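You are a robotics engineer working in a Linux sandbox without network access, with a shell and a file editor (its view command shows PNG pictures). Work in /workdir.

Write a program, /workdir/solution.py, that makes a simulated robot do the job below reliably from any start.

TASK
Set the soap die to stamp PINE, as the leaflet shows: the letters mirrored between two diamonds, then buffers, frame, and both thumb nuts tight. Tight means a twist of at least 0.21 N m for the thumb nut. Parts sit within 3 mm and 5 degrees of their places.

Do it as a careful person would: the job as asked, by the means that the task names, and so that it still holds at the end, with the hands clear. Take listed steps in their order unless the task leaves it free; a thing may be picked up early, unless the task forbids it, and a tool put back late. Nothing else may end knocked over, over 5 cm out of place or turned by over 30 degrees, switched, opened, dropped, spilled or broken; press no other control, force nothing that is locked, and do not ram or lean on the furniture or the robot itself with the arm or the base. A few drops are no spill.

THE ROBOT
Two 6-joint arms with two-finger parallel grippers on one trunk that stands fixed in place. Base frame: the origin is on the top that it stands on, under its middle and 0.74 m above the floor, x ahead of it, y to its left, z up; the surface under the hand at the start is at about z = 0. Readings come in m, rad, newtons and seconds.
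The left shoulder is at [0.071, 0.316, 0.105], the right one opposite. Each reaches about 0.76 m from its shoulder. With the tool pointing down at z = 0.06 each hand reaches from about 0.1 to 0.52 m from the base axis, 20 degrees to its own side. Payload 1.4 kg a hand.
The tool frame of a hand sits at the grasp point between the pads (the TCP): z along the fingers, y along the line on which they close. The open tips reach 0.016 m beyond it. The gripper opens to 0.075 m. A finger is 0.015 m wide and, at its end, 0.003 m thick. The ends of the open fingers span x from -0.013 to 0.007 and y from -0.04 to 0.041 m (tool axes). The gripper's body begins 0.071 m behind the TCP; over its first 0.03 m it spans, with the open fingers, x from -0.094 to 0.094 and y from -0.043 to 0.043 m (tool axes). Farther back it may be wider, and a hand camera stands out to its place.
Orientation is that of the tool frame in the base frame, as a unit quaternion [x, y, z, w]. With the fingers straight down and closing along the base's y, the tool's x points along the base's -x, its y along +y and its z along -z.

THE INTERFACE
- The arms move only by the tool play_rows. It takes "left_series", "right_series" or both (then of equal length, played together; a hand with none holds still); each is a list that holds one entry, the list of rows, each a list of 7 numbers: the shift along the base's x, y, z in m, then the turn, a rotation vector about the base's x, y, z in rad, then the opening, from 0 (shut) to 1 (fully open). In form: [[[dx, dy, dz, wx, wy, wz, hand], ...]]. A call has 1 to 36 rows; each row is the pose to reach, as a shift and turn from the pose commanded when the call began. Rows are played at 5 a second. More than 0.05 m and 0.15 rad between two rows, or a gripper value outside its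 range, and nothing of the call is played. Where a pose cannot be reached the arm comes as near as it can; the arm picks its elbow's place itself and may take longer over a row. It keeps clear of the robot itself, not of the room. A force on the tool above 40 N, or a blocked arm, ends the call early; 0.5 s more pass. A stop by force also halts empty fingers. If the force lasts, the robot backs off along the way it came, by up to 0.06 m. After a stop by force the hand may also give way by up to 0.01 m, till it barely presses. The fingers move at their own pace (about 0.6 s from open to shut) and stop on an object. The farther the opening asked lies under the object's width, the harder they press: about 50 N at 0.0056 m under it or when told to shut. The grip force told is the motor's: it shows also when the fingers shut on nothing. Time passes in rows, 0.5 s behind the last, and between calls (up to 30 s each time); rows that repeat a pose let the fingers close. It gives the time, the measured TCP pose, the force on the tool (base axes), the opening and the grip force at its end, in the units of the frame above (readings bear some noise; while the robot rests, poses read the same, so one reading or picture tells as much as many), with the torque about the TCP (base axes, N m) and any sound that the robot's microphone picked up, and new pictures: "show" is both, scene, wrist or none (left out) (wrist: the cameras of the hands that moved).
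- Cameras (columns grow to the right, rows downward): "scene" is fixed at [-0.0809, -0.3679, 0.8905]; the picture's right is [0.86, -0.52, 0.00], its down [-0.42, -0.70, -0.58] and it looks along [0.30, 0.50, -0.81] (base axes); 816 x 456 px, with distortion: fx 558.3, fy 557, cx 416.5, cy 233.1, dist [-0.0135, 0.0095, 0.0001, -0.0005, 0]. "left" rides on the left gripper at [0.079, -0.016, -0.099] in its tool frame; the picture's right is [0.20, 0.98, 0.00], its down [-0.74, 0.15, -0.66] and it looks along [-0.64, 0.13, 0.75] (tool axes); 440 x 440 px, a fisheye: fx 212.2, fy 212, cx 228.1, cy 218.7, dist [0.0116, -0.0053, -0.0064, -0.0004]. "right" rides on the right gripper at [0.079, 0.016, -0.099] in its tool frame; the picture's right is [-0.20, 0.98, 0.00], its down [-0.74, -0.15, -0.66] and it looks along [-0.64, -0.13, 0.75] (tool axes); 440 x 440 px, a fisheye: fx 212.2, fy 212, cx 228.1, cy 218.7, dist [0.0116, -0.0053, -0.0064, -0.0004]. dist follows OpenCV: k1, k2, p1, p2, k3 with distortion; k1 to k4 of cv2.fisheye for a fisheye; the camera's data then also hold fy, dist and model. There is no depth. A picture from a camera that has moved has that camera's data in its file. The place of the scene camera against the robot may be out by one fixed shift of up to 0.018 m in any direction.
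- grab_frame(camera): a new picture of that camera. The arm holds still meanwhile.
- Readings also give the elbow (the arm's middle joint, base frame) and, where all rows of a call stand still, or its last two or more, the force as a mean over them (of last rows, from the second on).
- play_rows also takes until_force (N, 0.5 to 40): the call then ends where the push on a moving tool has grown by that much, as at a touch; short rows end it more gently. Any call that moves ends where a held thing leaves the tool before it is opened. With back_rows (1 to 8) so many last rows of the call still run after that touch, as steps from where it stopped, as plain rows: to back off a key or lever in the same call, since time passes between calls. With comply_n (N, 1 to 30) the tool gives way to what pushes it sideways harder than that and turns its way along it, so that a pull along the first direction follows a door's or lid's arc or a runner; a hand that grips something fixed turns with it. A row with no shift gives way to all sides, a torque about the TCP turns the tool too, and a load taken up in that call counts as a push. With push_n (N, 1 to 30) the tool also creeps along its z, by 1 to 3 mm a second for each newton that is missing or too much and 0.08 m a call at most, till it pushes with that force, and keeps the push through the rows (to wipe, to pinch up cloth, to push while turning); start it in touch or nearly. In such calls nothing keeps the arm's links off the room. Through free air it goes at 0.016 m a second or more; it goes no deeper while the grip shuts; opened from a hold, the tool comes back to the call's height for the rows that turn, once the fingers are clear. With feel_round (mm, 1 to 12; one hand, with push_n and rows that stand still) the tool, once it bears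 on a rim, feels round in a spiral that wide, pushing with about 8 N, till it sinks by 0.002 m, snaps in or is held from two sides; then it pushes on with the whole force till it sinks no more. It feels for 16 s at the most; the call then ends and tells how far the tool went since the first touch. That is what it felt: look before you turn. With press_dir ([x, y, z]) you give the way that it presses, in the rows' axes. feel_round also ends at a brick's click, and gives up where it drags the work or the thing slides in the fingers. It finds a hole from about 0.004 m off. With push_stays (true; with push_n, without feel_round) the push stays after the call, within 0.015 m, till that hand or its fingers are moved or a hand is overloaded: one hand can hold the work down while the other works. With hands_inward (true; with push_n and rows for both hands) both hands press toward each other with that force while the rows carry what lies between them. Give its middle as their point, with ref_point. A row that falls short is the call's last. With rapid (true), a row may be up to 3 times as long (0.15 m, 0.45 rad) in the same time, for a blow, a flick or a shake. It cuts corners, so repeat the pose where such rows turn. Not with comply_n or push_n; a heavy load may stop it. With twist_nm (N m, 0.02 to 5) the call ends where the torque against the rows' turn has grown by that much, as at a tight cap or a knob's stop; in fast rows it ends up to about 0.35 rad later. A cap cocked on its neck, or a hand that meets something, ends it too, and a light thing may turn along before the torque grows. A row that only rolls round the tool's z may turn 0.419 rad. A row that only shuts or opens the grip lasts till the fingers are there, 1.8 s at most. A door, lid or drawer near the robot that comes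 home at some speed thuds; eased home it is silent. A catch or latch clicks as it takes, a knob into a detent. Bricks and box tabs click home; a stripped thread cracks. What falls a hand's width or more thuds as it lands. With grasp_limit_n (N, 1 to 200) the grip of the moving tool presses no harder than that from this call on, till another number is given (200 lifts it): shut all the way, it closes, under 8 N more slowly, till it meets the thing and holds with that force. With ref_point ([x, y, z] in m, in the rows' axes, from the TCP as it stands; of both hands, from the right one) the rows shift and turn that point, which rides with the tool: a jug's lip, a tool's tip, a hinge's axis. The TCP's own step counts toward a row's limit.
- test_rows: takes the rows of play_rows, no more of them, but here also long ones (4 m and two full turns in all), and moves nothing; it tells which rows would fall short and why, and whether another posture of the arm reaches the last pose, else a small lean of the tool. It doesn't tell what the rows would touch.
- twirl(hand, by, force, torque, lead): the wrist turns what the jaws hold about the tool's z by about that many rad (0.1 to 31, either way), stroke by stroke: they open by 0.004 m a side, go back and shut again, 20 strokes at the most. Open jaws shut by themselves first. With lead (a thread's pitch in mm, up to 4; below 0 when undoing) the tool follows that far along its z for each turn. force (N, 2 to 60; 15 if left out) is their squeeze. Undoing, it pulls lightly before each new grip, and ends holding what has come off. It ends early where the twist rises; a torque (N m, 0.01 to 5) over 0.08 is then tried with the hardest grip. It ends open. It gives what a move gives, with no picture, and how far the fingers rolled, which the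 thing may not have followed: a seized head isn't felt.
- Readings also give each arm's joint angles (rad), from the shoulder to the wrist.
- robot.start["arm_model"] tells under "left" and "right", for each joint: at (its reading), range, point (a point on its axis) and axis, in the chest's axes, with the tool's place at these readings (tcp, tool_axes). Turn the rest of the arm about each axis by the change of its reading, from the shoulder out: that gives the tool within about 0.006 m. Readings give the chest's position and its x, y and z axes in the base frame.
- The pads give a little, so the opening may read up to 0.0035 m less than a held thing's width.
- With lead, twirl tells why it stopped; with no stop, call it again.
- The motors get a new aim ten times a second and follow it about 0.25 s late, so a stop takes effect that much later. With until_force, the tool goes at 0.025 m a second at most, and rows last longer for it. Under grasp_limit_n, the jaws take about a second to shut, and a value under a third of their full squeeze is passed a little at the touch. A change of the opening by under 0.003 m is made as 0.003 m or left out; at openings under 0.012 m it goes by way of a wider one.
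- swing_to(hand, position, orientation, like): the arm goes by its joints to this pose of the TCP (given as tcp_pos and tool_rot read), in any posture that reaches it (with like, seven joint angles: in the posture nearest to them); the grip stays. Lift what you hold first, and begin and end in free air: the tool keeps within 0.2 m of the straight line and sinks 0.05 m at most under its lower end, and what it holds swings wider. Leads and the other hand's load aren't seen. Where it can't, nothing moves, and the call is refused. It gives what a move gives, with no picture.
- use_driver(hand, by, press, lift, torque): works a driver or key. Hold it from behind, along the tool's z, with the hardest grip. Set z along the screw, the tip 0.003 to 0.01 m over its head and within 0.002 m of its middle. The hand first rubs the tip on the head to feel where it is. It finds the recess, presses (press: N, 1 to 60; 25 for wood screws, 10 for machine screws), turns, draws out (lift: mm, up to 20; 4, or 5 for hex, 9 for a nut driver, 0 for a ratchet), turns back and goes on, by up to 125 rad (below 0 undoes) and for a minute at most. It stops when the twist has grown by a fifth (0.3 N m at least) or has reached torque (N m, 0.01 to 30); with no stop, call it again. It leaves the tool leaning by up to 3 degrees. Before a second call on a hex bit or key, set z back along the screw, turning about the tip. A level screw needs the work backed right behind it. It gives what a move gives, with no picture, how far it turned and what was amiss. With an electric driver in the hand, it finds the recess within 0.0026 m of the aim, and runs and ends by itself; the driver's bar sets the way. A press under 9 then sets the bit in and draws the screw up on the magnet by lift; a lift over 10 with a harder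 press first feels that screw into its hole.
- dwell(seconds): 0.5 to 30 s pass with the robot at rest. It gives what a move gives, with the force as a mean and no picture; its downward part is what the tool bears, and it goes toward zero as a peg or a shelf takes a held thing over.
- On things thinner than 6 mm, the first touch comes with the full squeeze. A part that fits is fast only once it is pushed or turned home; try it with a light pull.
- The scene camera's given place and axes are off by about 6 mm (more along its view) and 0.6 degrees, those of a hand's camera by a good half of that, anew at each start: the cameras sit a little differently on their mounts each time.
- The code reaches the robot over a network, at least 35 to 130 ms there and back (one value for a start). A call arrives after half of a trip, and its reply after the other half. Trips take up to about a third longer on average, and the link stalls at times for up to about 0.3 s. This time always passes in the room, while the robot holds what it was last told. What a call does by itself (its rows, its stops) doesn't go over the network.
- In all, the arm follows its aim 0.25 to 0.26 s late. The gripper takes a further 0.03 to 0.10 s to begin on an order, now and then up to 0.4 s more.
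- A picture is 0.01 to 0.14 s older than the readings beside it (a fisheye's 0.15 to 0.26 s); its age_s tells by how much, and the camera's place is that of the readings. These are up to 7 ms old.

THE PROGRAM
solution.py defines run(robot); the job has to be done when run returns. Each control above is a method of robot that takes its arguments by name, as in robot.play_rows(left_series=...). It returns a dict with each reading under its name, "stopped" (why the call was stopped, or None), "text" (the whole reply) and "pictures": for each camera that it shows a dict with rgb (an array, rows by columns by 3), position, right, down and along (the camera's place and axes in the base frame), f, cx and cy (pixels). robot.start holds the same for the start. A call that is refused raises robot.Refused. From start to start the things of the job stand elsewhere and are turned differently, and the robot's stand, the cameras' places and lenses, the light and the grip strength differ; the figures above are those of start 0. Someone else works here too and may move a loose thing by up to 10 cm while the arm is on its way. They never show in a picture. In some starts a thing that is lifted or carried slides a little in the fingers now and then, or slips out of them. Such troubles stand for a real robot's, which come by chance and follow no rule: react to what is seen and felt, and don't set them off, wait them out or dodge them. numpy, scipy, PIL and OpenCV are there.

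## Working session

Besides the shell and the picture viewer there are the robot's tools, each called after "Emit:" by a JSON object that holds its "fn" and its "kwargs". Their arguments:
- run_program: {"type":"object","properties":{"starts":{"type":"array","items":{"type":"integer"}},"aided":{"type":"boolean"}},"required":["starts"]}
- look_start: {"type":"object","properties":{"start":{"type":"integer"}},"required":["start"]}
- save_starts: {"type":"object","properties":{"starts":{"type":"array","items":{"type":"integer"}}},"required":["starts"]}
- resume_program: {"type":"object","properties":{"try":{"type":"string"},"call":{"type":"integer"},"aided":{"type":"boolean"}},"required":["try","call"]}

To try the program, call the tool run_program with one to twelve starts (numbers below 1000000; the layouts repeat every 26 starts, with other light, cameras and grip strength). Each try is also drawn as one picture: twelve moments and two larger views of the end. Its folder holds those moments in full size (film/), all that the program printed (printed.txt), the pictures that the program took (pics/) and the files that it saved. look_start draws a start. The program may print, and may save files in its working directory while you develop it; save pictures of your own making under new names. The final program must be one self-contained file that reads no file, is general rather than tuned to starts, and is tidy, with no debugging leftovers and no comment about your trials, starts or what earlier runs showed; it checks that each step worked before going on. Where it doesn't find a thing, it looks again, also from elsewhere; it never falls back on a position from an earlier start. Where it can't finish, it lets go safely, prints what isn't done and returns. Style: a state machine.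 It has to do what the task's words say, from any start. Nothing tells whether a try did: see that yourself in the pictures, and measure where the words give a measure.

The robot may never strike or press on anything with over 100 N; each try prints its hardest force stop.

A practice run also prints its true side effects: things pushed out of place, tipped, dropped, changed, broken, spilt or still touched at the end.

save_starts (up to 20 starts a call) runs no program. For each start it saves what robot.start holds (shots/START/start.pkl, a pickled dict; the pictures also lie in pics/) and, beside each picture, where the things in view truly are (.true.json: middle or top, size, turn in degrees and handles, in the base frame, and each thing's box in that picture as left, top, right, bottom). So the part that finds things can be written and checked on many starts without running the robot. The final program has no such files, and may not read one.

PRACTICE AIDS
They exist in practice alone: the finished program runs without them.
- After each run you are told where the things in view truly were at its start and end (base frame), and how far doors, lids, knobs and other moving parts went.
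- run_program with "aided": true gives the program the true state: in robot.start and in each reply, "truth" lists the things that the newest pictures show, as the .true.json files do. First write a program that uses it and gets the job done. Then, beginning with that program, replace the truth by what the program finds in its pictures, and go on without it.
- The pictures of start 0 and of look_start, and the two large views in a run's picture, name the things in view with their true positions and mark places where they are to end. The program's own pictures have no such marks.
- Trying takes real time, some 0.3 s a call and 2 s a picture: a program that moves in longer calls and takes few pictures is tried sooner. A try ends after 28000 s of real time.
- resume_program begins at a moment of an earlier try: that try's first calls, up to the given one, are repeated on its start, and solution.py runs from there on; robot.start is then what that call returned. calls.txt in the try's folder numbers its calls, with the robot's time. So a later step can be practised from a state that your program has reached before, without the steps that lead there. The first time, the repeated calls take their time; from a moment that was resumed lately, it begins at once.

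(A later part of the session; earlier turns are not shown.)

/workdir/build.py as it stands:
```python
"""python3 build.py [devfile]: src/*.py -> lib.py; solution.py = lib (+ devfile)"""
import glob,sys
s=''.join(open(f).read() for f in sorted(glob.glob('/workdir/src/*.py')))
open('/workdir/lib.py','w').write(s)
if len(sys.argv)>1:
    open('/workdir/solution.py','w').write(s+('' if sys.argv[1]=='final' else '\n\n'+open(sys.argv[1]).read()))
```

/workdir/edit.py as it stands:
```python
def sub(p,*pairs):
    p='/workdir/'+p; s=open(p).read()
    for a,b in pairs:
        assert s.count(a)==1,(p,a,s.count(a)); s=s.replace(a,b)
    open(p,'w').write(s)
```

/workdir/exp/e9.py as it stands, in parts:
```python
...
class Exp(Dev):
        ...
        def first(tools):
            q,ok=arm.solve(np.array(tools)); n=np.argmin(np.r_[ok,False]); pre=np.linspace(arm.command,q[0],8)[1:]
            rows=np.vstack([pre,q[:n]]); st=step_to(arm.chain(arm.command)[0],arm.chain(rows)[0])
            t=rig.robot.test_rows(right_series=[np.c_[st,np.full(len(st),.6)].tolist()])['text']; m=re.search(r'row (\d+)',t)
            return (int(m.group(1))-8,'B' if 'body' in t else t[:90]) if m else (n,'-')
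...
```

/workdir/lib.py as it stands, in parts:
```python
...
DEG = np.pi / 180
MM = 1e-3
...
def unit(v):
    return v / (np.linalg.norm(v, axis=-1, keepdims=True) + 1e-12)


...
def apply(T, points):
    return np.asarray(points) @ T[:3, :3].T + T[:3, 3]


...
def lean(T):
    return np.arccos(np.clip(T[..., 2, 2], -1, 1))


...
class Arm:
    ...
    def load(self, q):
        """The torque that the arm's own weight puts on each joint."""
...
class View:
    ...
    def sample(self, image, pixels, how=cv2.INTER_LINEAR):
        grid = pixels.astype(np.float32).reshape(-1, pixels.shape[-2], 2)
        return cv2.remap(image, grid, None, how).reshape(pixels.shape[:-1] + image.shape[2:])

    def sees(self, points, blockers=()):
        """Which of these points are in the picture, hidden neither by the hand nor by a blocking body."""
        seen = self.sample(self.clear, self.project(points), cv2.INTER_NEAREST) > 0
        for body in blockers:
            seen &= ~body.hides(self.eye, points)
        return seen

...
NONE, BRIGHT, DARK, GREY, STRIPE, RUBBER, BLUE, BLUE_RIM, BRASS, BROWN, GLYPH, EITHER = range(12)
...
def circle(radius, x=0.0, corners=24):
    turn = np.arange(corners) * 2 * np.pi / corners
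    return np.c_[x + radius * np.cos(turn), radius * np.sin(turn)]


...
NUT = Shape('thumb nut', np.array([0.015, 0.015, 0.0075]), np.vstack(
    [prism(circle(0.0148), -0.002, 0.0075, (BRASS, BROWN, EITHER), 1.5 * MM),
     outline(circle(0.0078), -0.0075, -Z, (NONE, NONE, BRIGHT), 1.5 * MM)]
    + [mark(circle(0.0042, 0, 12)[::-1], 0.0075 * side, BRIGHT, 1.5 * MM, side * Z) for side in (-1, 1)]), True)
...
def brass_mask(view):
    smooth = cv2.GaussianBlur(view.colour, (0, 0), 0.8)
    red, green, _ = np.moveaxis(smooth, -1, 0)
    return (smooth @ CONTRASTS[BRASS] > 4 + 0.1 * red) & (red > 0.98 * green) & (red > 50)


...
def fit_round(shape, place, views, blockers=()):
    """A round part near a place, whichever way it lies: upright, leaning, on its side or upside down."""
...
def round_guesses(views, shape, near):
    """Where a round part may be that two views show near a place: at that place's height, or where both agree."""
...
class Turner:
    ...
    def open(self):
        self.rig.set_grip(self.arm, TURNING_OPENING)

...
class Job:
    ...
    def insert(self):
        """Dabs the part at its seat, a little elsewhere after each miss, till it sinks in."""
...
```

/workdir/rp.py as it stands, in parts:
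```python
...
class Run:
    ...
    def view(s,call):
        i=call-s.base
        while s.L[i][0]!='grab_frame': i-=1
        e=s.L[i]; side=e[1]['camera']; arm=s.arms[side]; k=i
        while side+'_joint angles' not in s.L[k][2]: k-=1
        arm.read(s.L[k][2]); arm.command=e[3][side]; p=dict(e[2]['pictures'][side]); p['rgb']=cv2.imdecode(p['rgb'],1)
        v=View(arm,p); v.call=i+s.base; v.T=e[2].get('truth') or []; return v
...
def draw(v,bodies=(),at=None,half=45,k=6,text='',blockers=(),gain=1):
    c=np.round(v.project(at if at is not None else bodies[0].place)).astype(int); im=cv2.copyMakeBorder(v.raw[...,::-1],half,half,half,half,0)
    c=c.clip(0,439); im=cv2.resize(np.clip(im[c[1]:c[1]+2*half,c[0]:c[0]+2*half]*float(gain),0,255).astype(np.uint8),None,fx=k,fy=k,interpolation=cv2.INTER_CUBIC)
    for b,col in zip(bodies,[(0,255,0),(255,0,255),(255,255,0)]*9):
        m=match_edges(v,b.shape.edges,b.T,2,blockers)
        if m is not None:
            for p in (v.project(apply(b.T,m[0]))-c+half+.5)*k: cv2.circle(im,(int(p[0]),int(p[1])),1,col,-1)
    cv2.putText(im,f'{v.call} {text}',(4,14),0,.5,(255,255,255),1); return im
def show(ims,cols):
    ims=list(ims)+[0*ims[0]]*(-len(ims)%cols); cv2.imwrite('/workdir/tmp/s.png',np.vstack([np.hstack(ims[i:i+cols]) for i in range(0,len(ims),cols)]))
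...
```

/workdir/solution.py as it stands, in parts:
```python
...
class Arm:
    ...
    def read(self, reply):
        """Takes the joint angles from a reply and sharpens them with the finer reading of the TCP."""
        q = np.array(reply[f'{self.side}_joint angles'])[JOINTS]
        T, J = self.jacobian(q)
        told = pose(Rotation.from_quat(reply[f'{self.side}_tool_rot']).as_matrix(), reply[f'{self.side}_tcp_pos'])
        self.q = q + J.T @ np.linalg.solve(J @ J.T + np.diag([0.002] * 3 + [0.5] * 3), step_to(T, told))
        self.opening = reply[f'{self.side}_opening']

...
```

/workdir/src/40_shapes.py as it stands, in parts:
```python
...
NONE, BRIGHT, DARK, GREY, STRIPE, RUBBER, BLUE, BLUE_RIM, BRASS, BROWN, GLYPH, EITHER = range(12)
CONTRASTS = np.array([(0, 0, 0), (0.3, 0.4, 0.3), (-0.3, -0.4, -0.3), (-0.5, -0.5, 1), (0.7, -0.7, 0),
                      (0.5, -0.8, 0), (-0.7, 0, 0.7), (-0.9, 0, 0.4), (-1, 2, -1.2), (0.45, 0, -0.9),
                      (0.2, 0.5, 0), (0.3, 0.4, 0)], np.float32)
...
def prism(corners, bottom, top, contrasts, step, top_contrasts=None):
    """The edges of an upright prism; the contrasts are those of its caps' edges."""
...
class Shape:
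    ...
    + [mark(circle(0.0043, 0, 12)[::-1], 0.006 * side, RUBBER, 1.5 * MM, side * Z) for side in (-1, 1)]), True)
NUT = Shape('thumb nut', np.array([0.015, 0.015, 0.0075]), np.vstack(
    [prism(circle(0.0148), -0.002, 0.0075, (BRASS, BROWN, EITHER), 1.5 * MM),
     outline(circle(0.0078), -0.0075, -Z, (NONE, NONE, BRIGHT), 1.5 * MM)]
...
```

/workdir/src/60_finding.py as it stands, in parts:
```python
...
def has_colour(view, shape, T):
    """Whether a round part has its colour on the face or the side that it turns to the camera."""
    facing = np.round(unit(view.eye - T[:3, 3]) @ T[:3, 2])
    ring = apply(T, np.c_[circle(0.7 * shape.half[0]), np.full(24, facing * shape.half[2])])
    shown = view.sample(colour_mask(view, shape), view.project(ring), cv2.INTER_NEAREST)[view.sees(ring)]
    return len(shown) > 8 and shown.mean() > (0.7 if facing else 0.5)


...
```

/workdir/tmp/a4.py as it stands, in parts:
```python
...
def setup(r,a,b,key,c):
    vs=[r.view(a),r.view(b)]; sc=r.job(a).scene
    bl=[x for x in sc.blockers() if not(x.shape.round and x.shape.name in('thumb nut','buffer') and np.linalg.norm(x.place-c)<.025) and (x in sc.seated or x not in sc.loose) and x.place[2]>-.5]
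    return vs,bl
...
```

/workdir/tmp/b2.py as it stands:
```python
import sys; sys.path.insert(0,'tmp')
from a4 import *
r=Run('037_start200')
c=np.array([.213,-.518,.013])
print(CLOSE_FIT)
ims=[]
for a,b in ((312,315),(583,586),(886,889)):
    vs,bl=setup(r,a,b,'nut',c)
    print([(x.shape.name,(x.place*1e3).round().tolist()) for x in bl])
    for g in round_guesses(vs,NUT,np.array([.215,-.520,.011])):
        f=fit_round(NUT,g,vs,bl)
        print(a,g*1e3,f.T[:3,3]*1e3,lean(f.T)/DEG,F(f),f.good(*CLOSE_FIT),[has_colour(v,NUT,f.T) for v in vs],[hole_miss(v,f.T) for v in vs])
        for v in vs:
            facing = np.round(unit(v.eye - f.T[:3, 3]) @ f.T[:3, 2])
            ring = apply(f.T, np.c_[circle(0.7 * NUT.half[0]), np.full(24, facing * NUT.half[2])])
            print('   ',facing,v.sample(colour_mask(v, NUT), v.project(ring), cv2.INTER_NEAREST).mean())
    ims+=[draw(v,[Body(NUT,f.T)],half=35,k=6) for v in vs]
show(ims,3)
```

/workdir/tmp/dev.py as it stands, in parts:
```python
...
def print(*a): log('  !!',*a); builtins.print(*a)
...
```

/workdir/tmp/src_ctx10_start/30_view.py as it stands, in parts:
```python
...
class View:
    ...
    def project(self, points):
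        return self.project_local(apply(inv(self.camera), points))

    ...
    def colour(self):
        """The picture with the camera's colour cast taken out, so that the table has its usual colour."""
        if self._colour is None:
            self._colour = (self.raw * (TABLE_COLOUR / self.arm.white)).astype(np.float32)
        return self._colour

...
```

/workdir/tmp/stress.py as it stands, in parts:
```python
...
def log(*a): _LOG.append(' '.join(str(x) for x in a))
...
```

```bash
cd /workdir && cat > tmp/b3.py <<'E'
import sys; sys.path.insert(0,'tmp')
from a4 import *
r=Run('037_start200')
c=np.array([.213,-.518,.013])
print(CONTRASTS[BRASS])
ims=[]
for a in (312,315,166,199):
    v=r.view(a); p=c if a>300 else np.array([.181,-.511,.016]) if a<170 else np.array([.208,-.595,.012])
    ims.append(draw(v,at=p,half=35,k=5))
    smooth = cv2.GaussianBlur(v.colour, (0, 0), 0.8)
    val=(smooth@CONTRASTS[BRASS]-4)/np.maximum(smooth[...,0],1)
    raw=v.raw
    v.raw=np.dstack([np.clip(val*1000,0,255).astype(np.uint8)]*3); ims.append(draw(v,at=p,half=35,k=5))
    v.raw=np.dstack([brass_mask(v).astype(np.uint8)*255]*3); ims.append(draw(v,at=p,half=35,k=5))
    u=np.round(v.project(p)).astype(int); print(a,v.colour[u[1]+8,u[0]-5],val[u[1]+8,u[0]-5])
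show(ims,3)
E
./py tmp/b3.py; grep -n "has_colour\|brass_mask\|colour_mask" src/*.py; grep -n "colour" src/30_view.py; grep -n "CONTRASTS" -A6 src/40_shapes.py | head -30
```

```text
[-1.   2.  -1.2]
312 [110.4  69.6  12. ] 0.095467284
315 [181.2 133.4  43.2] 0.15108569
166 [219.1 186.2  77.6] 0.2513467
199 [172.5 124.1  36. ] 0.16381404
src/60_finding.py:145:def brass_mask(view):
src/60_finding.py:210:def colour_mask(view, shape):
src/60_finding.py:211:    return (rubber_mask if shape is BUFFER else brass_mask)(view).astype(np.uint8)
src/60_finding.py:214:def has_colour(view, shape, T):
src/60_finding.py:218:    shown = view.sample(colour_mask(view, shape), view.project(ring), cv2.INTER_NEAREST)[view.sees(ring)]
src/60_finding.py:225:    mask = cv2.morphologyEx(colour_mask(view, shape), cv2.MORPH_OPEN, np.ones((2, 2), np.uint8)) > 0
src/60_finding.py:251:            if found.good(*CLOSE_FIT) and any(has_colour(view, shape, found.T) for view in views)]
src/60_finding.py:271:    brass = view.sample(colour_mask(view, NUT) & view.clear, view.project(grid), cv2.INTER_NEAREST)
src/60_finding.py:286:    depths = np.array([view.sample(cv2.distanceTransform(colour_mask(view, NUT), cv2.DIST_L2, 5), view.project(grid))
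src/80_scene.py:146:                    if found.good(0.55, 40) and -0.002 < found.T[2, 3] < 0.07 and has_colour(view, shape, found.T):
22:        self._colour = self._clear = None
60:    def colour(self):
61:        """The picture with the camera's colour cast taken out, so that the table has its usual colour."""
62:        if self._colour is None:
63:            self._colour = (self.raw * (TABLE_COLOUR / self.arm.white)).astype(np.float32)
64:        return self._colour
96:        self._colour = self._clear = None
8:CONTRASTS = np.array([(0, 0, 0), (0.3, 0.4, 0.3), (-0.3, -0.4, -0.3), (-0.5, -0.5, 1), (0.7, -0.7, 0),
9-                      (0.5, -0.8, 0), (-0.7, 0, 0.7), (-0.9, 0, 0.4), (-1, 2, -1.2), (0.45, 0, -0.9),
10-                      (0.2, 0.5, 0), (0.3, 0.4, 0)], np.float32)
11-
12-
13-def rectangle(half_x, half_y, y=0.0):
14-    return np.array([(-half_x, y - half_y), (half_x, y - half_y), (half_x, y + half_y), (-half_x, y + half_y)])
```

View /workdir/tmp/s.png

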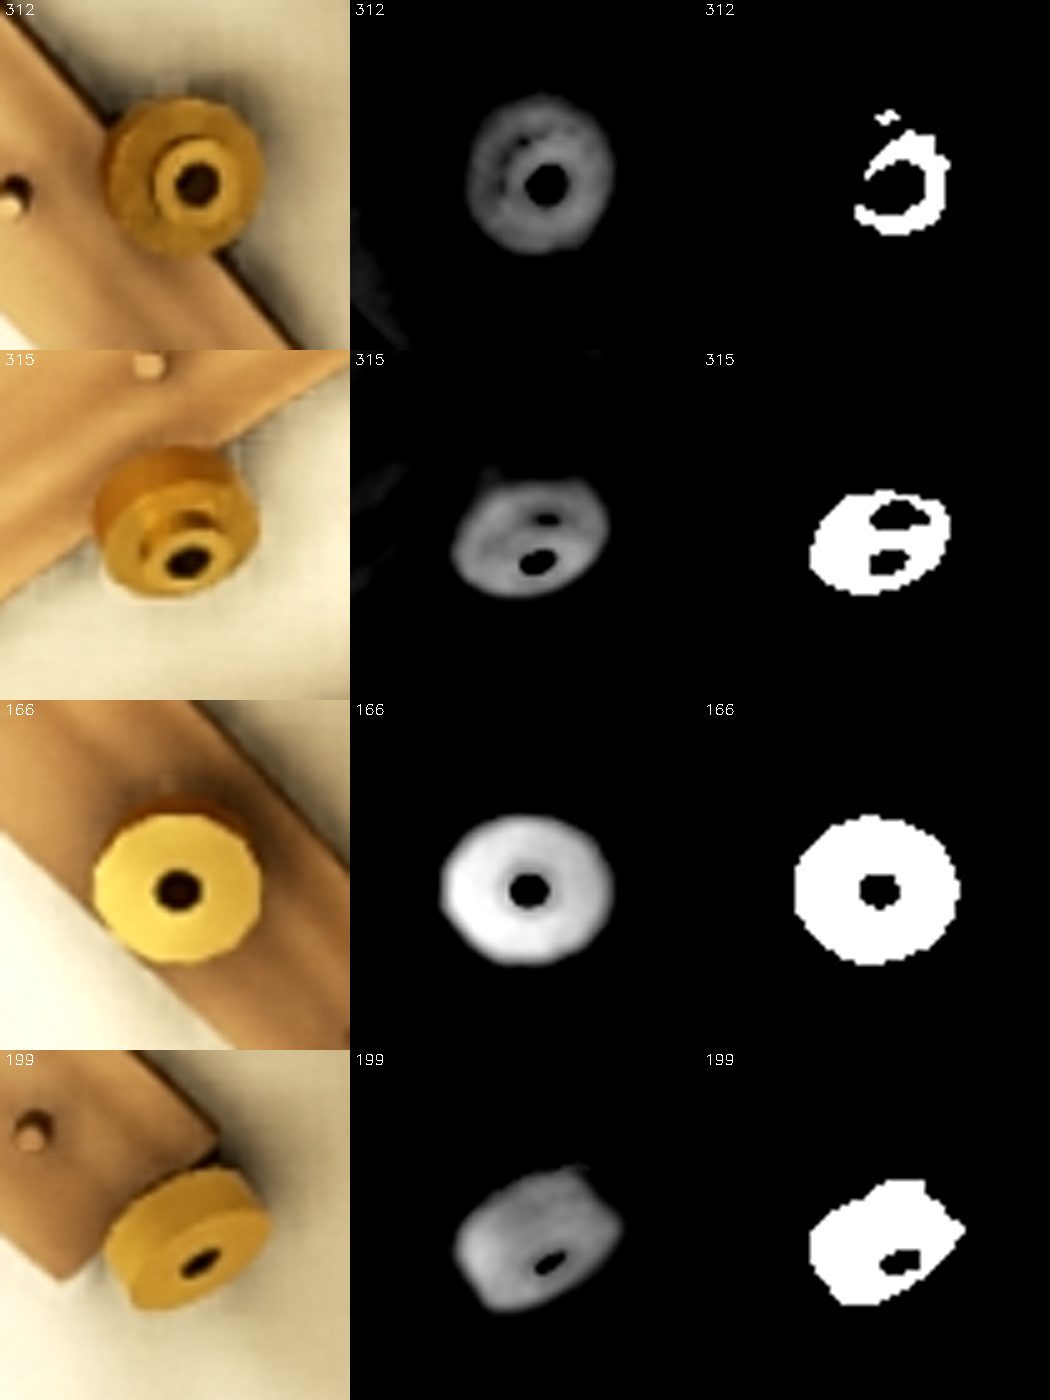

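```bash
cd /workdir
cat > tmp/b4.py <<'E'
import sys; sys.path.insert(0,'tmp')
from a4 import *
import os
def frac(v,T,thr,fix):
    facing = np.round(unit(v.eye - T[:3, 3]) @ T[:3, 2])
    h=facing*.0075 if not(fix and facing<0) else -.002
    ring = apply(T, np.c_[circle(0.7 * .015), np.full(24, h)])
    smooth = cv2.GaussianBlur(v.colour, (0, 0), 0.8); red,green,_=np.moveaxis(smooth,-1,0)
    m=((smooth @ CONTRASTS[BRASS] > 4 + thr * red) & (red > 0.98 * green) & (red > 50)).astype(np.uint8)
    s=v.sample(m,v.project(ring),cv2.INTER_NEAREST)[v.sees(ring)]
    return (s.mean()-(0.7 if facing else 0.5)) if len(s)>8 else -1
def work3(name):
    r=Run(name); out=[]
    pics=r.pics()
    for line in open(r.dir+'/log.txt'):
        m=re.match(r'(\d+) \d+s .* examine thumb nut (NONE at )?\[(-?\d+),(-?\d+),(-?\d+)\]',line)
        if not m: continue
        call=int(m[1]); c=np.array([int(m[k]) for k in(3,4,5)])*MM
        ab=[p for p in pics if p<=call][-2:]
        if len(ab)<2: continue
        try: vs,bl=setup(r,*ab,'nut',c)
        except Exception as e: continue
        if not vs[0].T and not vs[1].T: continue
        if not m[2] and len(out)>6 and c[2]>.0145 and 'lean 0 ' in line: continue
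        for g in round_guesses(vs,NUT,c):
            f=fit_round(NUT,g,vs,bl)
            ts=[t for v in vs for t in v.T if 'nut' in t['name']]
            t=min(ts,key=lambda t:np.linalg.norm(np.array(t['centre'])-f.T[:3,3]),default=None)
            d=np.linalg.norm(np.array(t['centre'])-f.T[:3,3]) if t else 1
            out.append((name,call,(f.T[:3,3]*1e3).round().astype(int).tolist(),round(lean(f.T)/DEG),round(f.support,2),f.count,round(d*1e3),t and t['tilt'],
                [round(float(max(frac(v,f.T,thr,fix) for v in vs)),2) for thr,fix in((.1,0),(.1,1),(.07,1),(.05,1))]))
    return out
if __name__=='__main__':
    names=[os.path.basename(d) for p in('037','035','034','031','029','028') for d in sorted(glob.glob(f'runs/{p}_start*')) if os.path.exists(d+'/log.pkl') and glob.glob(d+'/state_*')]
    with mp.Pool(os.cpu_count()) as p: res=sum(p.map(work3,names,1),[])
    pickle.dump(res,open('tmp/b4.pkl','wb')); print(len(res))
E
nproc; time timeout 560 ./py tmp/b4.py
```

```text
2
619
real	2m23.608s
user	4m29.719s
sys	0m6.738s
```

```bash
cd /workdir && grep -v "held\|dab\|felt" runs/037_start206/log.txt | cut -c1-200 | tail -60; for s in 201 202 203 204 205 207 222 223; do echo == $s; cat runs/037_start$s/printed.txt; done
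```

```text
379 638s right thu reach 0.2 0.9 0.1 0.0 -0.1 -0.2 0.77/92 moved -0.2 0.9 -0.1 -0.0 0.0 -0.3
DROP right thumb nut [171,101,76]
  !! right thumb nut: the part has slipped out
387 645s right thu carry FAILED 0.80/57 off -0.1 -0.4 -0.2 0.4 0.1 -0.0
387 645s right thu recover 
393 655s right thu examine thumb nut NONE at [359,271,14]
396 660s right thu search ['[52,62,14]']
406 667s right thu examine thumb nut [319,251,54] lean 1 0.84/144 [([320, 250, 52], -21.0, 0)]
435 715s right thu search ['[52,76,16]']
443 725s right thu examine thumb nut [47,62,13] lean 179 0.88/103 [([50, 60, 8], -71.0, 180)]
480 833s right thu plan thumb nut w30 left RELAY cost 24.5 lean -142 x -4 [47,62,13]->[180,100,19] tilt 179->100 j6 98 -18
486 1049s right thu reach -0.2 -0.5 1.7 -0.5 -0.1 -0.2 0.64/93 moved 4.5 -2.5 -0.7 -2.2 -1.4 0.0
  !! right thumb nut: the fingers have missed the part
488 1051s right thu grasp FAILED 0.65/91 off -1.2 0.4 -0.4 -0.8 -0.5 0.2
490 1055s right thu recover 
501 1072s right thu search ['[40,65,16]']
511 1078s right thu examine thumb nut [320,251,54] lean 1 0.76/162 [([320, 250, 52], -21.0, 0)]
522 1095s right thu search ['[390,281,18]']
528 1104s right thu examine thumb nut [321,250,53] lean 2 0.89/136 [([320, 250, 52], -21.0, 0)]
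588 1188s right thu search ['[351,255,15]']
594 1196s right thu examine thumb nut NONE at [351,255,15]
654 1280s right thu search ['[65,75,16]']
662 1290s right thu examine thumb nut [50,60,12] lean 179 0.91/101 [([51, 58, 8], -73.0, 180)]
  !! right thumb nut: there is no way to take the part
703 1314s right thu plan FAILED 0.91/101 off 2.1 -2.8 -4.0 -1.2 -0.5 0.5
703 1314s right thu recover 
766 1767s right thu search ['[339,293,13]']
772 1776s right thu examine thumb nut NONE at [339,293,13]
  !! right thumb nut: the part is not to be seen
860 1894s right thu search FAILED 0.90/128 off -0.8 1.8 0.1 -0.1 0.0 -0.3
860 1894s right thu recover 
864 1904s right thu search ['[51,59,11]']
874 1911s right thu examine thumb nut [319,251,54] lean 1 0.77/142 [([320, 250, 52], -21.0, 0)]
885 1928s right thu search ['[390,281,18]']
891 1937s right thu examine thumb nut [321,250,53] lean 2 0.82/133 [([320, 250, 52], -21.0, 0)]
916 1983s right thu search ['[363,270,15]']
922 1992s right thu examine thumb nut NONE at [363,270,15]
933 2010s right thu search ['[38,61,16]']
943 2017s right thu examine thumb nut [319,251,54] lean 0 0.89/136 [([320, 250, 52], -21.0, 0)]
971 2065s right thu search ['[51,76,16]']
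979 2075s right thu examine thumb nut [50,59,10] lean 178 0.84/103 [([51, 58, 8], -73.0, 180)]
1004 2158s right thu plan thumb nut w30 left RELAY cost 24.6 lean -142 x -4 [50,59,10]->[180,100,19] tilt 178->100 j6 96 -18
1009 2284s right thu reach -0.2 -0.1 -0.9 0.2 0.1 -0.1 0.69/93 moved 2.8 -0.8 -0.6 0.1 -6.1 0.1
1019 2302s right thu lay_down [([182, 95, 15], -163.0, 90)]
1025 2310s right thu examine thumb nut [183,95,15] lean 88 0.67/212 [([182, 95, 15], -163.0, 90)]
1029 2310s right thu plan thumb nut w30 left RELAY cost 13.1 lean -60 x -12 [183,95,15]->[180,-120,16] tilt 88->25 j6 -6 -0
1034 2322s right thu reach -0.0 0.3 0.5 -0.2 0.1 0.1 0.54/104 moved -0.7 0.1 -0.6 -0.6 -0.8 -0.2
1044 2339s right thu lay_down [([179, -114, 8], -143.0, 0)]
1051 2353s right thu examine thumb nut [179,-114,8] lean 0 0.80/184 [([179, -114, 8], -143.0, 0)]
1054 2359s right thu plan thumb nut w30 left final cost 0.0 lean -0 x 0 [179,-114,8]->[321,50,45] tilt 0->0 j6 -3 -1
1059 2370s right thu reach -1.0 0.1 -1.2 0.3 -0.0 -0.2 0.72/90 moved -0.2 1.1 -0.2 0.1 -0.0 1.0
1067 2380s right thu aim miss 2.2 1.0 18.8 -0.1 -0.2 0.2
1097 2414s right thu start_thread 
1098 2414s right thu check 0.82/90 off -0.2 -0.4 1.6 0.1 -0.0 0.2 [([320, 50, 52], 46.0, 0)]
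END left thumb nut [([320, 250, 52], -21.0, 0)]
END right thumb nut [([320, 50, 52], 46.0, 0)]
1105 2430s right thu finish 
  !! Not done: tightening the left thumb nut, tightening the right thumb nut.
1105 2430s right thu report 
real 2800 s, cpu 1020 s pics 285
== 201
left buffer: the part has slipped out
left thumb nut: the part has slipped out
left thumb nut: the part has slipped out
right thumb nut: the part has slipped out
right thumb nut: the part has slipped out
Not done: tightening the left thumb nut, tightening the right thumb nut.
== 202
left buffer: the part has slipped out
left thumb nut: the part has slipped out
left thumb nut: the part is not where it was
left thumb nut: the part has slipped out
right thumb nut: the part has slipped out
right thumb nut: the part has slipped out
Not done: tightening the left thumb nut, tightening the right thumb nut.
== 203
left buffer: the part has slipped out
left thumb nut: the part has slipped out
right thumb nut: the part has slipped out
right thumb nut: the part has slipped out
Not done: tightening the left thumb nut, tightening the right thumb nut.
== 204
left buffer: the part has slipped out
left thumb nut: the part has slipped out
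right thumb nut: the part has slipped out
right thumb nut: the part has slipped out
right thumb nut: the part is not where it was
Not done: tightening the left thumb nut, tightening the right thumb nut.
== 205
left buffer: the part has slipped out
left thumb nut: the part has slipped out
right thumb nut: the part has slipped out
right thumb nut: the part has slipped out
Not done: tightening the left thumb nut, tightening the right thumb nut.
== 207
left buffer: the part has slipped out
left thumb nut: the part has slipped out
right thumb nut: the part has slipped out
right thumb nut: the part is not where it was
right thumb nut: the part has slipped out
Not done: tightening the left thumb nut, tightening the right thumb nut.
== 222
left buffer: the part has slipped out
left thumb nut: the part has slipped out
left thumb nut: the part has slipped out
right thumb nut: the part has slipped out
right thumb nut: stopped in row 6 (right hand): the held thing left the tool; the commanded pose is now the measured one
right thumb nut: the part has slipped out
Not done: tightening the left thumb nut, tightening the right thumb nut.
== 223
left buffer: the part has slipped out
left thumb nut: the part has slipped out
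left thumb nut: stopped in row 10 (right hand): the held thing left the tool; the commanded pose is now the measured one
left thumb nut: the part has slipped out
right thumb nut: the part has slipped out
right thumb nut: the part has slipped out
Not done: tightening the left thumb nut, tightening the right thumb nut.
```

```bash
cd /workdir && cat > tmp/b5.py <<'E'
import pickle,numpy as np
R=pickle.load(open('tmp/b4.pkl','rb'))
good=[e for e in R if e[4]>.48 and e[5]>=60]
real=[e for e in good if e[6]<8]; ph=[e for e in good if e[6]>=20]; mid=[e for e in good if 8<=e[6]<20]
print(len(R),len(real),len(mid),len(ph))
for nm,S in(('real',real),('mid',mid),('phantom',ph)):
    print(nm,'accepted',[(np.array([e[-1][k] for e in S])>0).sum() for k in range(4)],'of',len(S))
print('REAL marginal'); 
for e in real:
    if min(e[-1])<.12: print(e)
print('PHANTOM'); 
for e in ph:
    if max(e[-1])>-.25 or e[4]>.62: print(e)
print('MID')
for e in mid: print(e)
E
./py tmp/b5.py | cut -c1-170 | head -130
```

```text
619 511 0 0
real accepted [np.int64(503), np.int64(511), np.int64(511), np.int64(511)] of 511
mid accepted [np.int64(0), np.int64(0), np.int64(0), np.int64(0)] of 0
phantom accepted [np.int64(0), np.int64(0), np.int64(0), np.int64(0)] of 0
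REAL marginal
('037_start200', 315, [214, -518, 14], 157, np.float64(0.85), 201, 1, 156, [-0.32, 0.3, 0.3, 0.3])
('037_start200', 315, [214, -518, 14], 157, np.float64(0.84), 199, 1, 156, [-0.32, 0.3, 0.3, 0.3])
('037_start200', 586, [214, -519, 14], 157, np.float64(0.83), 199, 1, 156, [-0.41, 0.13, 0.3, 0.3])
('037_start200', 586, [214, -519, 13], 157, np.float64(0.82), 197, 1, 156, [-0.37, 0.13, 0.3, 0.3])
('037_start200', 889, [214, -519, 13], 156, np.float64(0.86), 202, 1, 156, [-0.32, 0.18, 0.3, 0.3])
('037_start200', 889, [214, -519, 13], 157, np.float64(0.86), 200, 1, 156, [-0.28, 0.13, 0.3, 0.3])
('037_start200', 1010, [214, -519, 13], 157, np.float64(0.81), 197, 1, 156, [-0.32, 0.26, 0.3, 0.3])
('037_start200', 1010, [214, -519, 13], 157, np.float64(0.82), 196, 1, 156, [-0.37, 0.22, 0.3, 0.3])
PHANTOM
MID
```

```bash
cd /workdir && cat > tmp/ed.py <<'E'
from edit import sub
sub('src/40_shapes.py',"""NUT = Shape('thumb nut', np.array([0.015, 0.015, 0.0075]), np.vstack(
    [prism(circle(0.0148), -0.002, 0.0075,""","""NUT_SHOULDER = -0.002  # where a nut's head meets its hub
NUT = Shape('thumb nut', np.array([0.015, 0.015, 0.0075]), np.vstack(
    [prism(circle(0.0148), NUT_SHOULDER, 0.0075,""")
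sub('src/60_finding.py',"""    ring = apply(T, np.c_[circle(0.7 * shape.half[0]), np.full(24, facing * shape.half[2])])
""","""    level = NUT_SHOULDER if shape is NUT and facing < 0 else facing * shape.half[2]
    ring = apply(T, np.c_[circle(0.7 * shape.half[0]), np.full(24, level)])
""")
E
cat edit.py; ./py tmp/ed.py && python3 build.py && ./py tmp/b2.py | grep -v "^\[\|^   "; git diff 2>/dev/null | head -5; cat tmp/mv.py | head -30
```

```text
def sub(p,*pairs):
    p='/workdir/'+p; s=open(p).read()
    for a,b in pairs:
        assert s.count(a)==1,(p,a,s.count(a)); s=s.replace(a,b)
    open(p,'w').write(s)
"""when did things move (truth), by call"""
import sys
from rp import *
np.set_printoptions(precision=3)
for name in sys.argv[2:]:
    r=Run(name); last={}
    for i,e in enumerate(r.L):
        for t in e[2].get('truth') or []:
            if any(k in t['name'] for k in sys.argv[1].split(',')):
                c=np.array(t['centre']); p=last.get(t['name'])
                if p is None or np.linalg.norm(c-p[0])>.004 or abs(wrap(t['yaw']-p[1],360))>3:
                    print(name,i,e[0][:5],e[3] and e[3]['tag'],t['name'],c,t['yaw'],t['tilt'],'' if p is None else f'(last same at {p[2]})') if p is not None else 0
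                    last[t['name']]=[c,t['yaw'],i]
                else: p[2]=iTraceback (most recent call last):
  File "/workdir/tmp/ed.py", line 2, in <module>
    sub('src/40_shapes.py',"""NUT = Shape('thumb nut', np.array([0.015, 0.015, 0.0075]), np.vstack(
    ~~~^^^^^^^^^^^^^^^^^^^^^^^^^^^^^^^^^^^^^^^^^^^^^^^^^^^^^^^^^^^^^^^^^^^^^^^^^^^^^^^^^^^^^^^^^^^^
        [prism(circle(0.0148), -0.002, 0.0075,""","""NUT_SHOULDER = -0.002  # where a nut's head meets its hub
        ^^^^^^^^^^^^^^^^^^^^^^^^^^^^^^^^^^^^^^^^^^^^^^^^^^^^^^^^^^^^^^^^^^^^^^^^^^^^^^^^^^^^^^^^^^^^^^^^^^^^^^
    NUT = Shape('thumb nut', np.array([0.015, 0.015, 0.0075]), np.vstack(
    ^^^^^^^^^^^^^^^^^^^^^^^^^^^^^^^^^^^^^^^^^^^^^^^^^^^^^^^^^^^^^^^^^^^^^
        [prism(circle(0.0148), NUT_SHOULDER, 0.0075,""")
        ^^^^^^^^^^^^^^^^^^^^^^^^^^^^^^^^^^^^^^^^^^^^^^^^
  File "/workdir/edit.py", line 3, in sub
    for a,b in pairs:
        ^^^
ValueError: too many values to unpack (expected 2)
```

```bash
cd /workdir && cat > tmp/b6.py <<'E'
from rp import *
for name in sorted(glob.glob('runs/037_start*')):
    L=pickle.load(open(name+'/log.pkl','rb')); first={}; last={}
    for i,e in enumerate(L):
        if len(e)>2 and isinstance(e[2],dict):
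            for t in e[2].get('truth') or []:
                if any(k in t['name'] for k in('board','rest','tray','leaflet','cup','soap')):
                    c=np.array(t['centre']); k=t['name']
                    if 'soap' in k: continue
                    first.setdefault(k,(c,t.get('yaw'))); last[k]=(c,t.get('yaw'))
    print(name,{k:(round(float(np.linalg.norm(last[k][0]-first[k][0]))*1e3),round((last[k][1] or 0)-(first[k][1] or 0))) for k in first})
E
./py tmp/b6.py
```

```text
runs/037_start200 {'type tray': (0, 0), 'frame rest': (0, 0), 'peg board': (1, -1), 'tall cup': (0, 0)}
runs/037_start201 {'type tray': (0, 0), 'peg board': (30, 0), 'frame rest': (0, 0)}
runs/037_start202 {'tall cup': (0, 0), 'peg board': (1, 0), 'frame rest': (0, 0), 'type tray': (0, 0)}
runs/037_start203 {'tall cup': (0, 0), 'frame rest': (0, 0), 'peg board': (0, 0), 'type tray': (0, 0)}
runs/037_start204 {'tall cup': (0, 0), 'frame rest': (0, 0), 'peg board': (2, 0), 'type tray': (0, 0)}
runs/037_start205 {'peg board': (6, 2), 'frame rest': (0, 0), 'type tray': (0, 0)}
runs/037_start206 {'frame rest': (0, 0), 'type tray': (0, 0), 'peg board': (0, 0)}
runs/037_start207 {'tall cup': (0, 0), 'frame rest': (0, 0), 'peg board': (0, 0), 'type tray': (0, 0)}
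runs/037_start222 {'peg board': (0, 0), 'frame rest': (0, 0), 'tall cup': (0, 0), 'type tray': (0, 0)}
runs/037_start223 {'type tray': (0, 0), 'frame rest': (0, 0), 'peg board': (0, 0)}
```

```bash
cd /workdir && cat > tmp/ed.py <<'E'
from edit import sub
sub('src/40_shapes.py',("""NUT = Shape('thumb nut', np.array([0.015, 0.015, 0.0075]), np.vstack(
    [prism(circle(0.0148), -0.002, 0.0075,""","""NUT_SHOULDER = -0.002  # where a nut's head meets its hub
NUT = Shape('thumb nut', np.array([0.015, 0.015, 0.0075]), np.vstack(
    [prism(circle(0.0148), NUT_SHOULDER, 0.0075,"""))
sub('src/60_finding.py',("""    ring = apply(T, np.c_[circle(0.7 * shape.half[0]), np.full(24, facing * shape.half[2])])
""","""    level = NUT_SHOULDER if shape is NUT and facing < 0 else facing * shape.half[2]
    ring = apply(T, np.c_[circle(0.7 * shape.half[0]), np.full(24, level)])
"""))
E
./py tmp/ed.py && python3 build.py && ./py tmp/b2.py | grep -v "^\[\|^   "; ./py tmp/mv.py board 037_start201; grep -v "dab\|felt" runs/037_start201/log.txt | cut -c1-190 | sed -n 1,200p | grep -v "held " | tail -50
```

```text
(0.48, 60)
312 [ 215.5 -518.    11. ] [ 214.  -518.4   13.5] 156.99334086987565 0.85/201 True [np.False_, np.True_] [np.float64(0.0), np.float64(0.0)]
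312 [ 217.3 -520.6    8. ] [ 214.  -518.4   13.5] 156.95634359917258 0.84/199 True [np.False_, np.True_] [np.float64(0.0), np.float64(0.0)]
583 [ 215.8 -518.6   11. ] [ 213.7 -518.8   13.5] 156.71588434827203 0.83/199 True [np.False_, np.True_] [np.float64(0.0), np.float64(0.0)]
583 [ 218.7 -520.9    8. ] [ 213.7 -518.7   13.5] 157.12463649094914 0.82/197 True [np.False_, np.True_] [np.float64(0.0), np.float64(0.0)]
886 [ 215.7 -517.8   11. ] [ 213.8 -518.6   13.4] 156.13516871727825 0.86/202 True [np.False_, np.True_] [np.float64(0.0), np.float64(0.0)]
886 [ 215.6 -520.3   14. ] [ 213.8 -518.6   13.4] 156.54004098096138 0.86/200 True [np.False_, np.True_] [np.float64(0.0), np.float64(0.0)]
037_start201 226 play_ grasp peg board [ 0.219 -0.072  0.008] -112.0 0 (last same at 225)
037_start201 347 play_ carry peg board [ 0.228 -0.053  0.008] -111.0 0 (last same at 346)
247 437s left thum reach -0.3 0.5 -0.2 -0.1 0.2 0.1 0.79/90 moved 1.5 -0.2 -0.2 0.0 0.1 0.0
DROP left thumb nut [320,-222,76]
  !! left thumb nut: the part has slipped out
255 444s left thum carry FAILED 0.81/54 off -0.5 -0.4 0.3 -0.4 1.1 -0.0
255 444s left thum recover 
258 448s left thum search ['[154,-178,14]', '[320,-222,7]']
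264 456s left thum examine thumb nut [319,-221,8] lean 0 0.68/182 [([319, -221, 8], -86.0, 0)]
266 456s left thum plan thumb nut w30 right RELAY cost 3.0 lean -0 x 0 [319,-221,8]->[160,100,10] tilt 0->0 j6 -2 1
272 468s left thum reach -0.2 -0.7 0.1 -0.1 -0.1 -0.1 0.81/90 moved -0.0 -0.4 -0.3 0.0 0.1 -0.3
282 486s left thum lay_down [([158, 101, 8], -32.0, 0)]
285 492s left thum plan thumb nut w30 left final cost 0.0 lean -0 x 0 [159,101,8]->[321,350,45] tilt 0->0 j6 4 4
290 500s left thum reach 0.0 -0.7 0.6 -0.0 0.0 -0.2 0.77/90 moved -1.0 0.4 -0.1 -0.0 0.0 0.6
298 510s left thum aim miss 0.7 0.2 20.7 0.2 -0.3 -0.1
324 539s left thum start_thread 
325 539s left thum check 0.74/92 off 0.5 -0.2 2.0 -0.3 0.3 -0.0 [([320, 350, 52], -161.0, 0)]
332 552s right thu examine thumb nut [156,-181,6] lean 5 0.76/177 [([155, -180, 9], -11.0, 9)]
334 552s right thu plan thumb nut w30 right RELAY cost 3.2 lean 7 x 2 [156,-181,6]->[160,60,10] tilt 5->0 j6 12 -0
341 566s right thu reach 0.9 0.1 -0.1 0.2 -0.2 -0.1 0.71/92 moved -0.4 0.5 1.0 1.9 -2.8 -0.3
DROP right thumb nut [168,-202,78]
  !! right thumb nut: the part has slipped out
349 573s right thu carry FAILED 0.32/55 off -0.0 0.3 -0.9 7.5 -12.9 -1.0
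349 573s right thu recover 
352 577s right thu search ['[194,-162,16]']
358 584s right thu examine thumb nut [206,-151,15] lean 178 0.79/157 [([206, -151, 16], -42.0, 180)]
360 584s right thu plan thumb nut w30 right RELAY cost 24.2 lean -142 x -4 [206,-151,15]->[320,-200,19] tilt 178->100 j6 -41 -64
365 607s right thu reach -0.5 0.3 -0.6 -0.5 0.0 0.3 0.71/82 moved -0.7 -0.7 0.7 2.8 0.9 0.0
375 625s right thu lay_down [([310, -224, 8], 55.0, 0)]
381 634s right thu examine thumb nut [310,-224,8] lean 0 0.86/180 [([310, -224, 8], 55.0, 0)]
383 634s right thu plan thumb nut w30 right RELAY cost 6.0 lean -0 x 0 [310,-224,8]->[160,100,10] tilt 0->0 j6 -5 1
388 643s right thu reach -0.6 0.5 -1.0 -0.2 0.4 -0.2 0.83/90 moved -0.2 -0.3 -0.2 0.0 0.1 0.6
DROP right thumb nut [304,-227,76]
  !! right thumb nut: the part has slipped out
396 651s right thu carry FAILED 0.80/53 off -0.1 -0.2 -0.1 -0.4 1.1 0.0
396 651s right thu recover 
399 654s right thu search ['[305,-227,7]']
405 662s right thu examine thumb nut [304,-226,8] lean 0 0.68/180 [([304, -226, 8], 55.0, 0)]
407 662s right thu plan thumb nut w30 right RELAY cost 3.0 lean -0 x 0 [304,-226,8]->[160,100,10] tilt 0->0 j6 4 1
412 673s right thu reach 0.9 0.3 0.4 -0.1 0.2 -0.1 0.78/90 moved 0.2 -0.6 -0.2 0.0 0.1 0.1
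422 690s right thu lay_down [([157, 101, 8], 116.0, 0)]
425 696s right thu plan thumb nut w30 left final cost 0.0 lean -0 x 0 [159,100,8]->[321,150,45] tilt 0->0 j6 5 1
431 707s right thu reach -0.2 -0.9 0.3 -0.3 0.0 -0.1 0.76/90 moved -1.6 1.0 -0.0 0.1 0.0 1.0
439 716s right thu aim miss -0.1 0.9 20.0 0.0 0.2 0.1
468 748s right thu start_thread 
469 748s right thu check 0.77/90 off -0.2 -0.6 1.4 -0.3 0.3 0.1 [([320, 150, 52], -59.0, 0)]
END left thumb nut [([320, 350, 52], -161.0, 0)]
END right thumb nut [([320, 150, 52], -59.0, 0)]
476 762s right thu finish 
  !! Not done: tightening the left thumb nut, tightening the right thumb nut.
476 762s right thu report 
real 834 s, cpu 88 s pics 135
```

```bash
cd /workdir && python3 build.py final && diff solution.py tmp/solution_036.py; cp solution.py tmp/solution_038.py; python3 -c "import ast;ast.parse(open('solution.py').read())"
```

```text
481d480
< NUT_SHOULDER = -0.002  # where a nut's head meets its hub
483c482
<     [prism(circle(0.0148), NUT_SHOULDER, 0.0075, (BRASS, BROWN, EITHER), 1.5 * MM),
---
>     [prism(circle(0.0148), -0.002, 0.0075, (BRASS, BROWN, EITHER), 1.5 * MM),
905,906c904
<     level = NUT_SHOULDER if shape is NUT and facing < 0 else facing * shape.half[2]
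<     ring = apply(T, np.c_[circle(0.7 * shape.half[0]), np.full(24, level)])
---
>     ring = apply(T, np.c_[circle(0.7 * shape.half[0]), np.full(24, facing * shape.half[2])])
```

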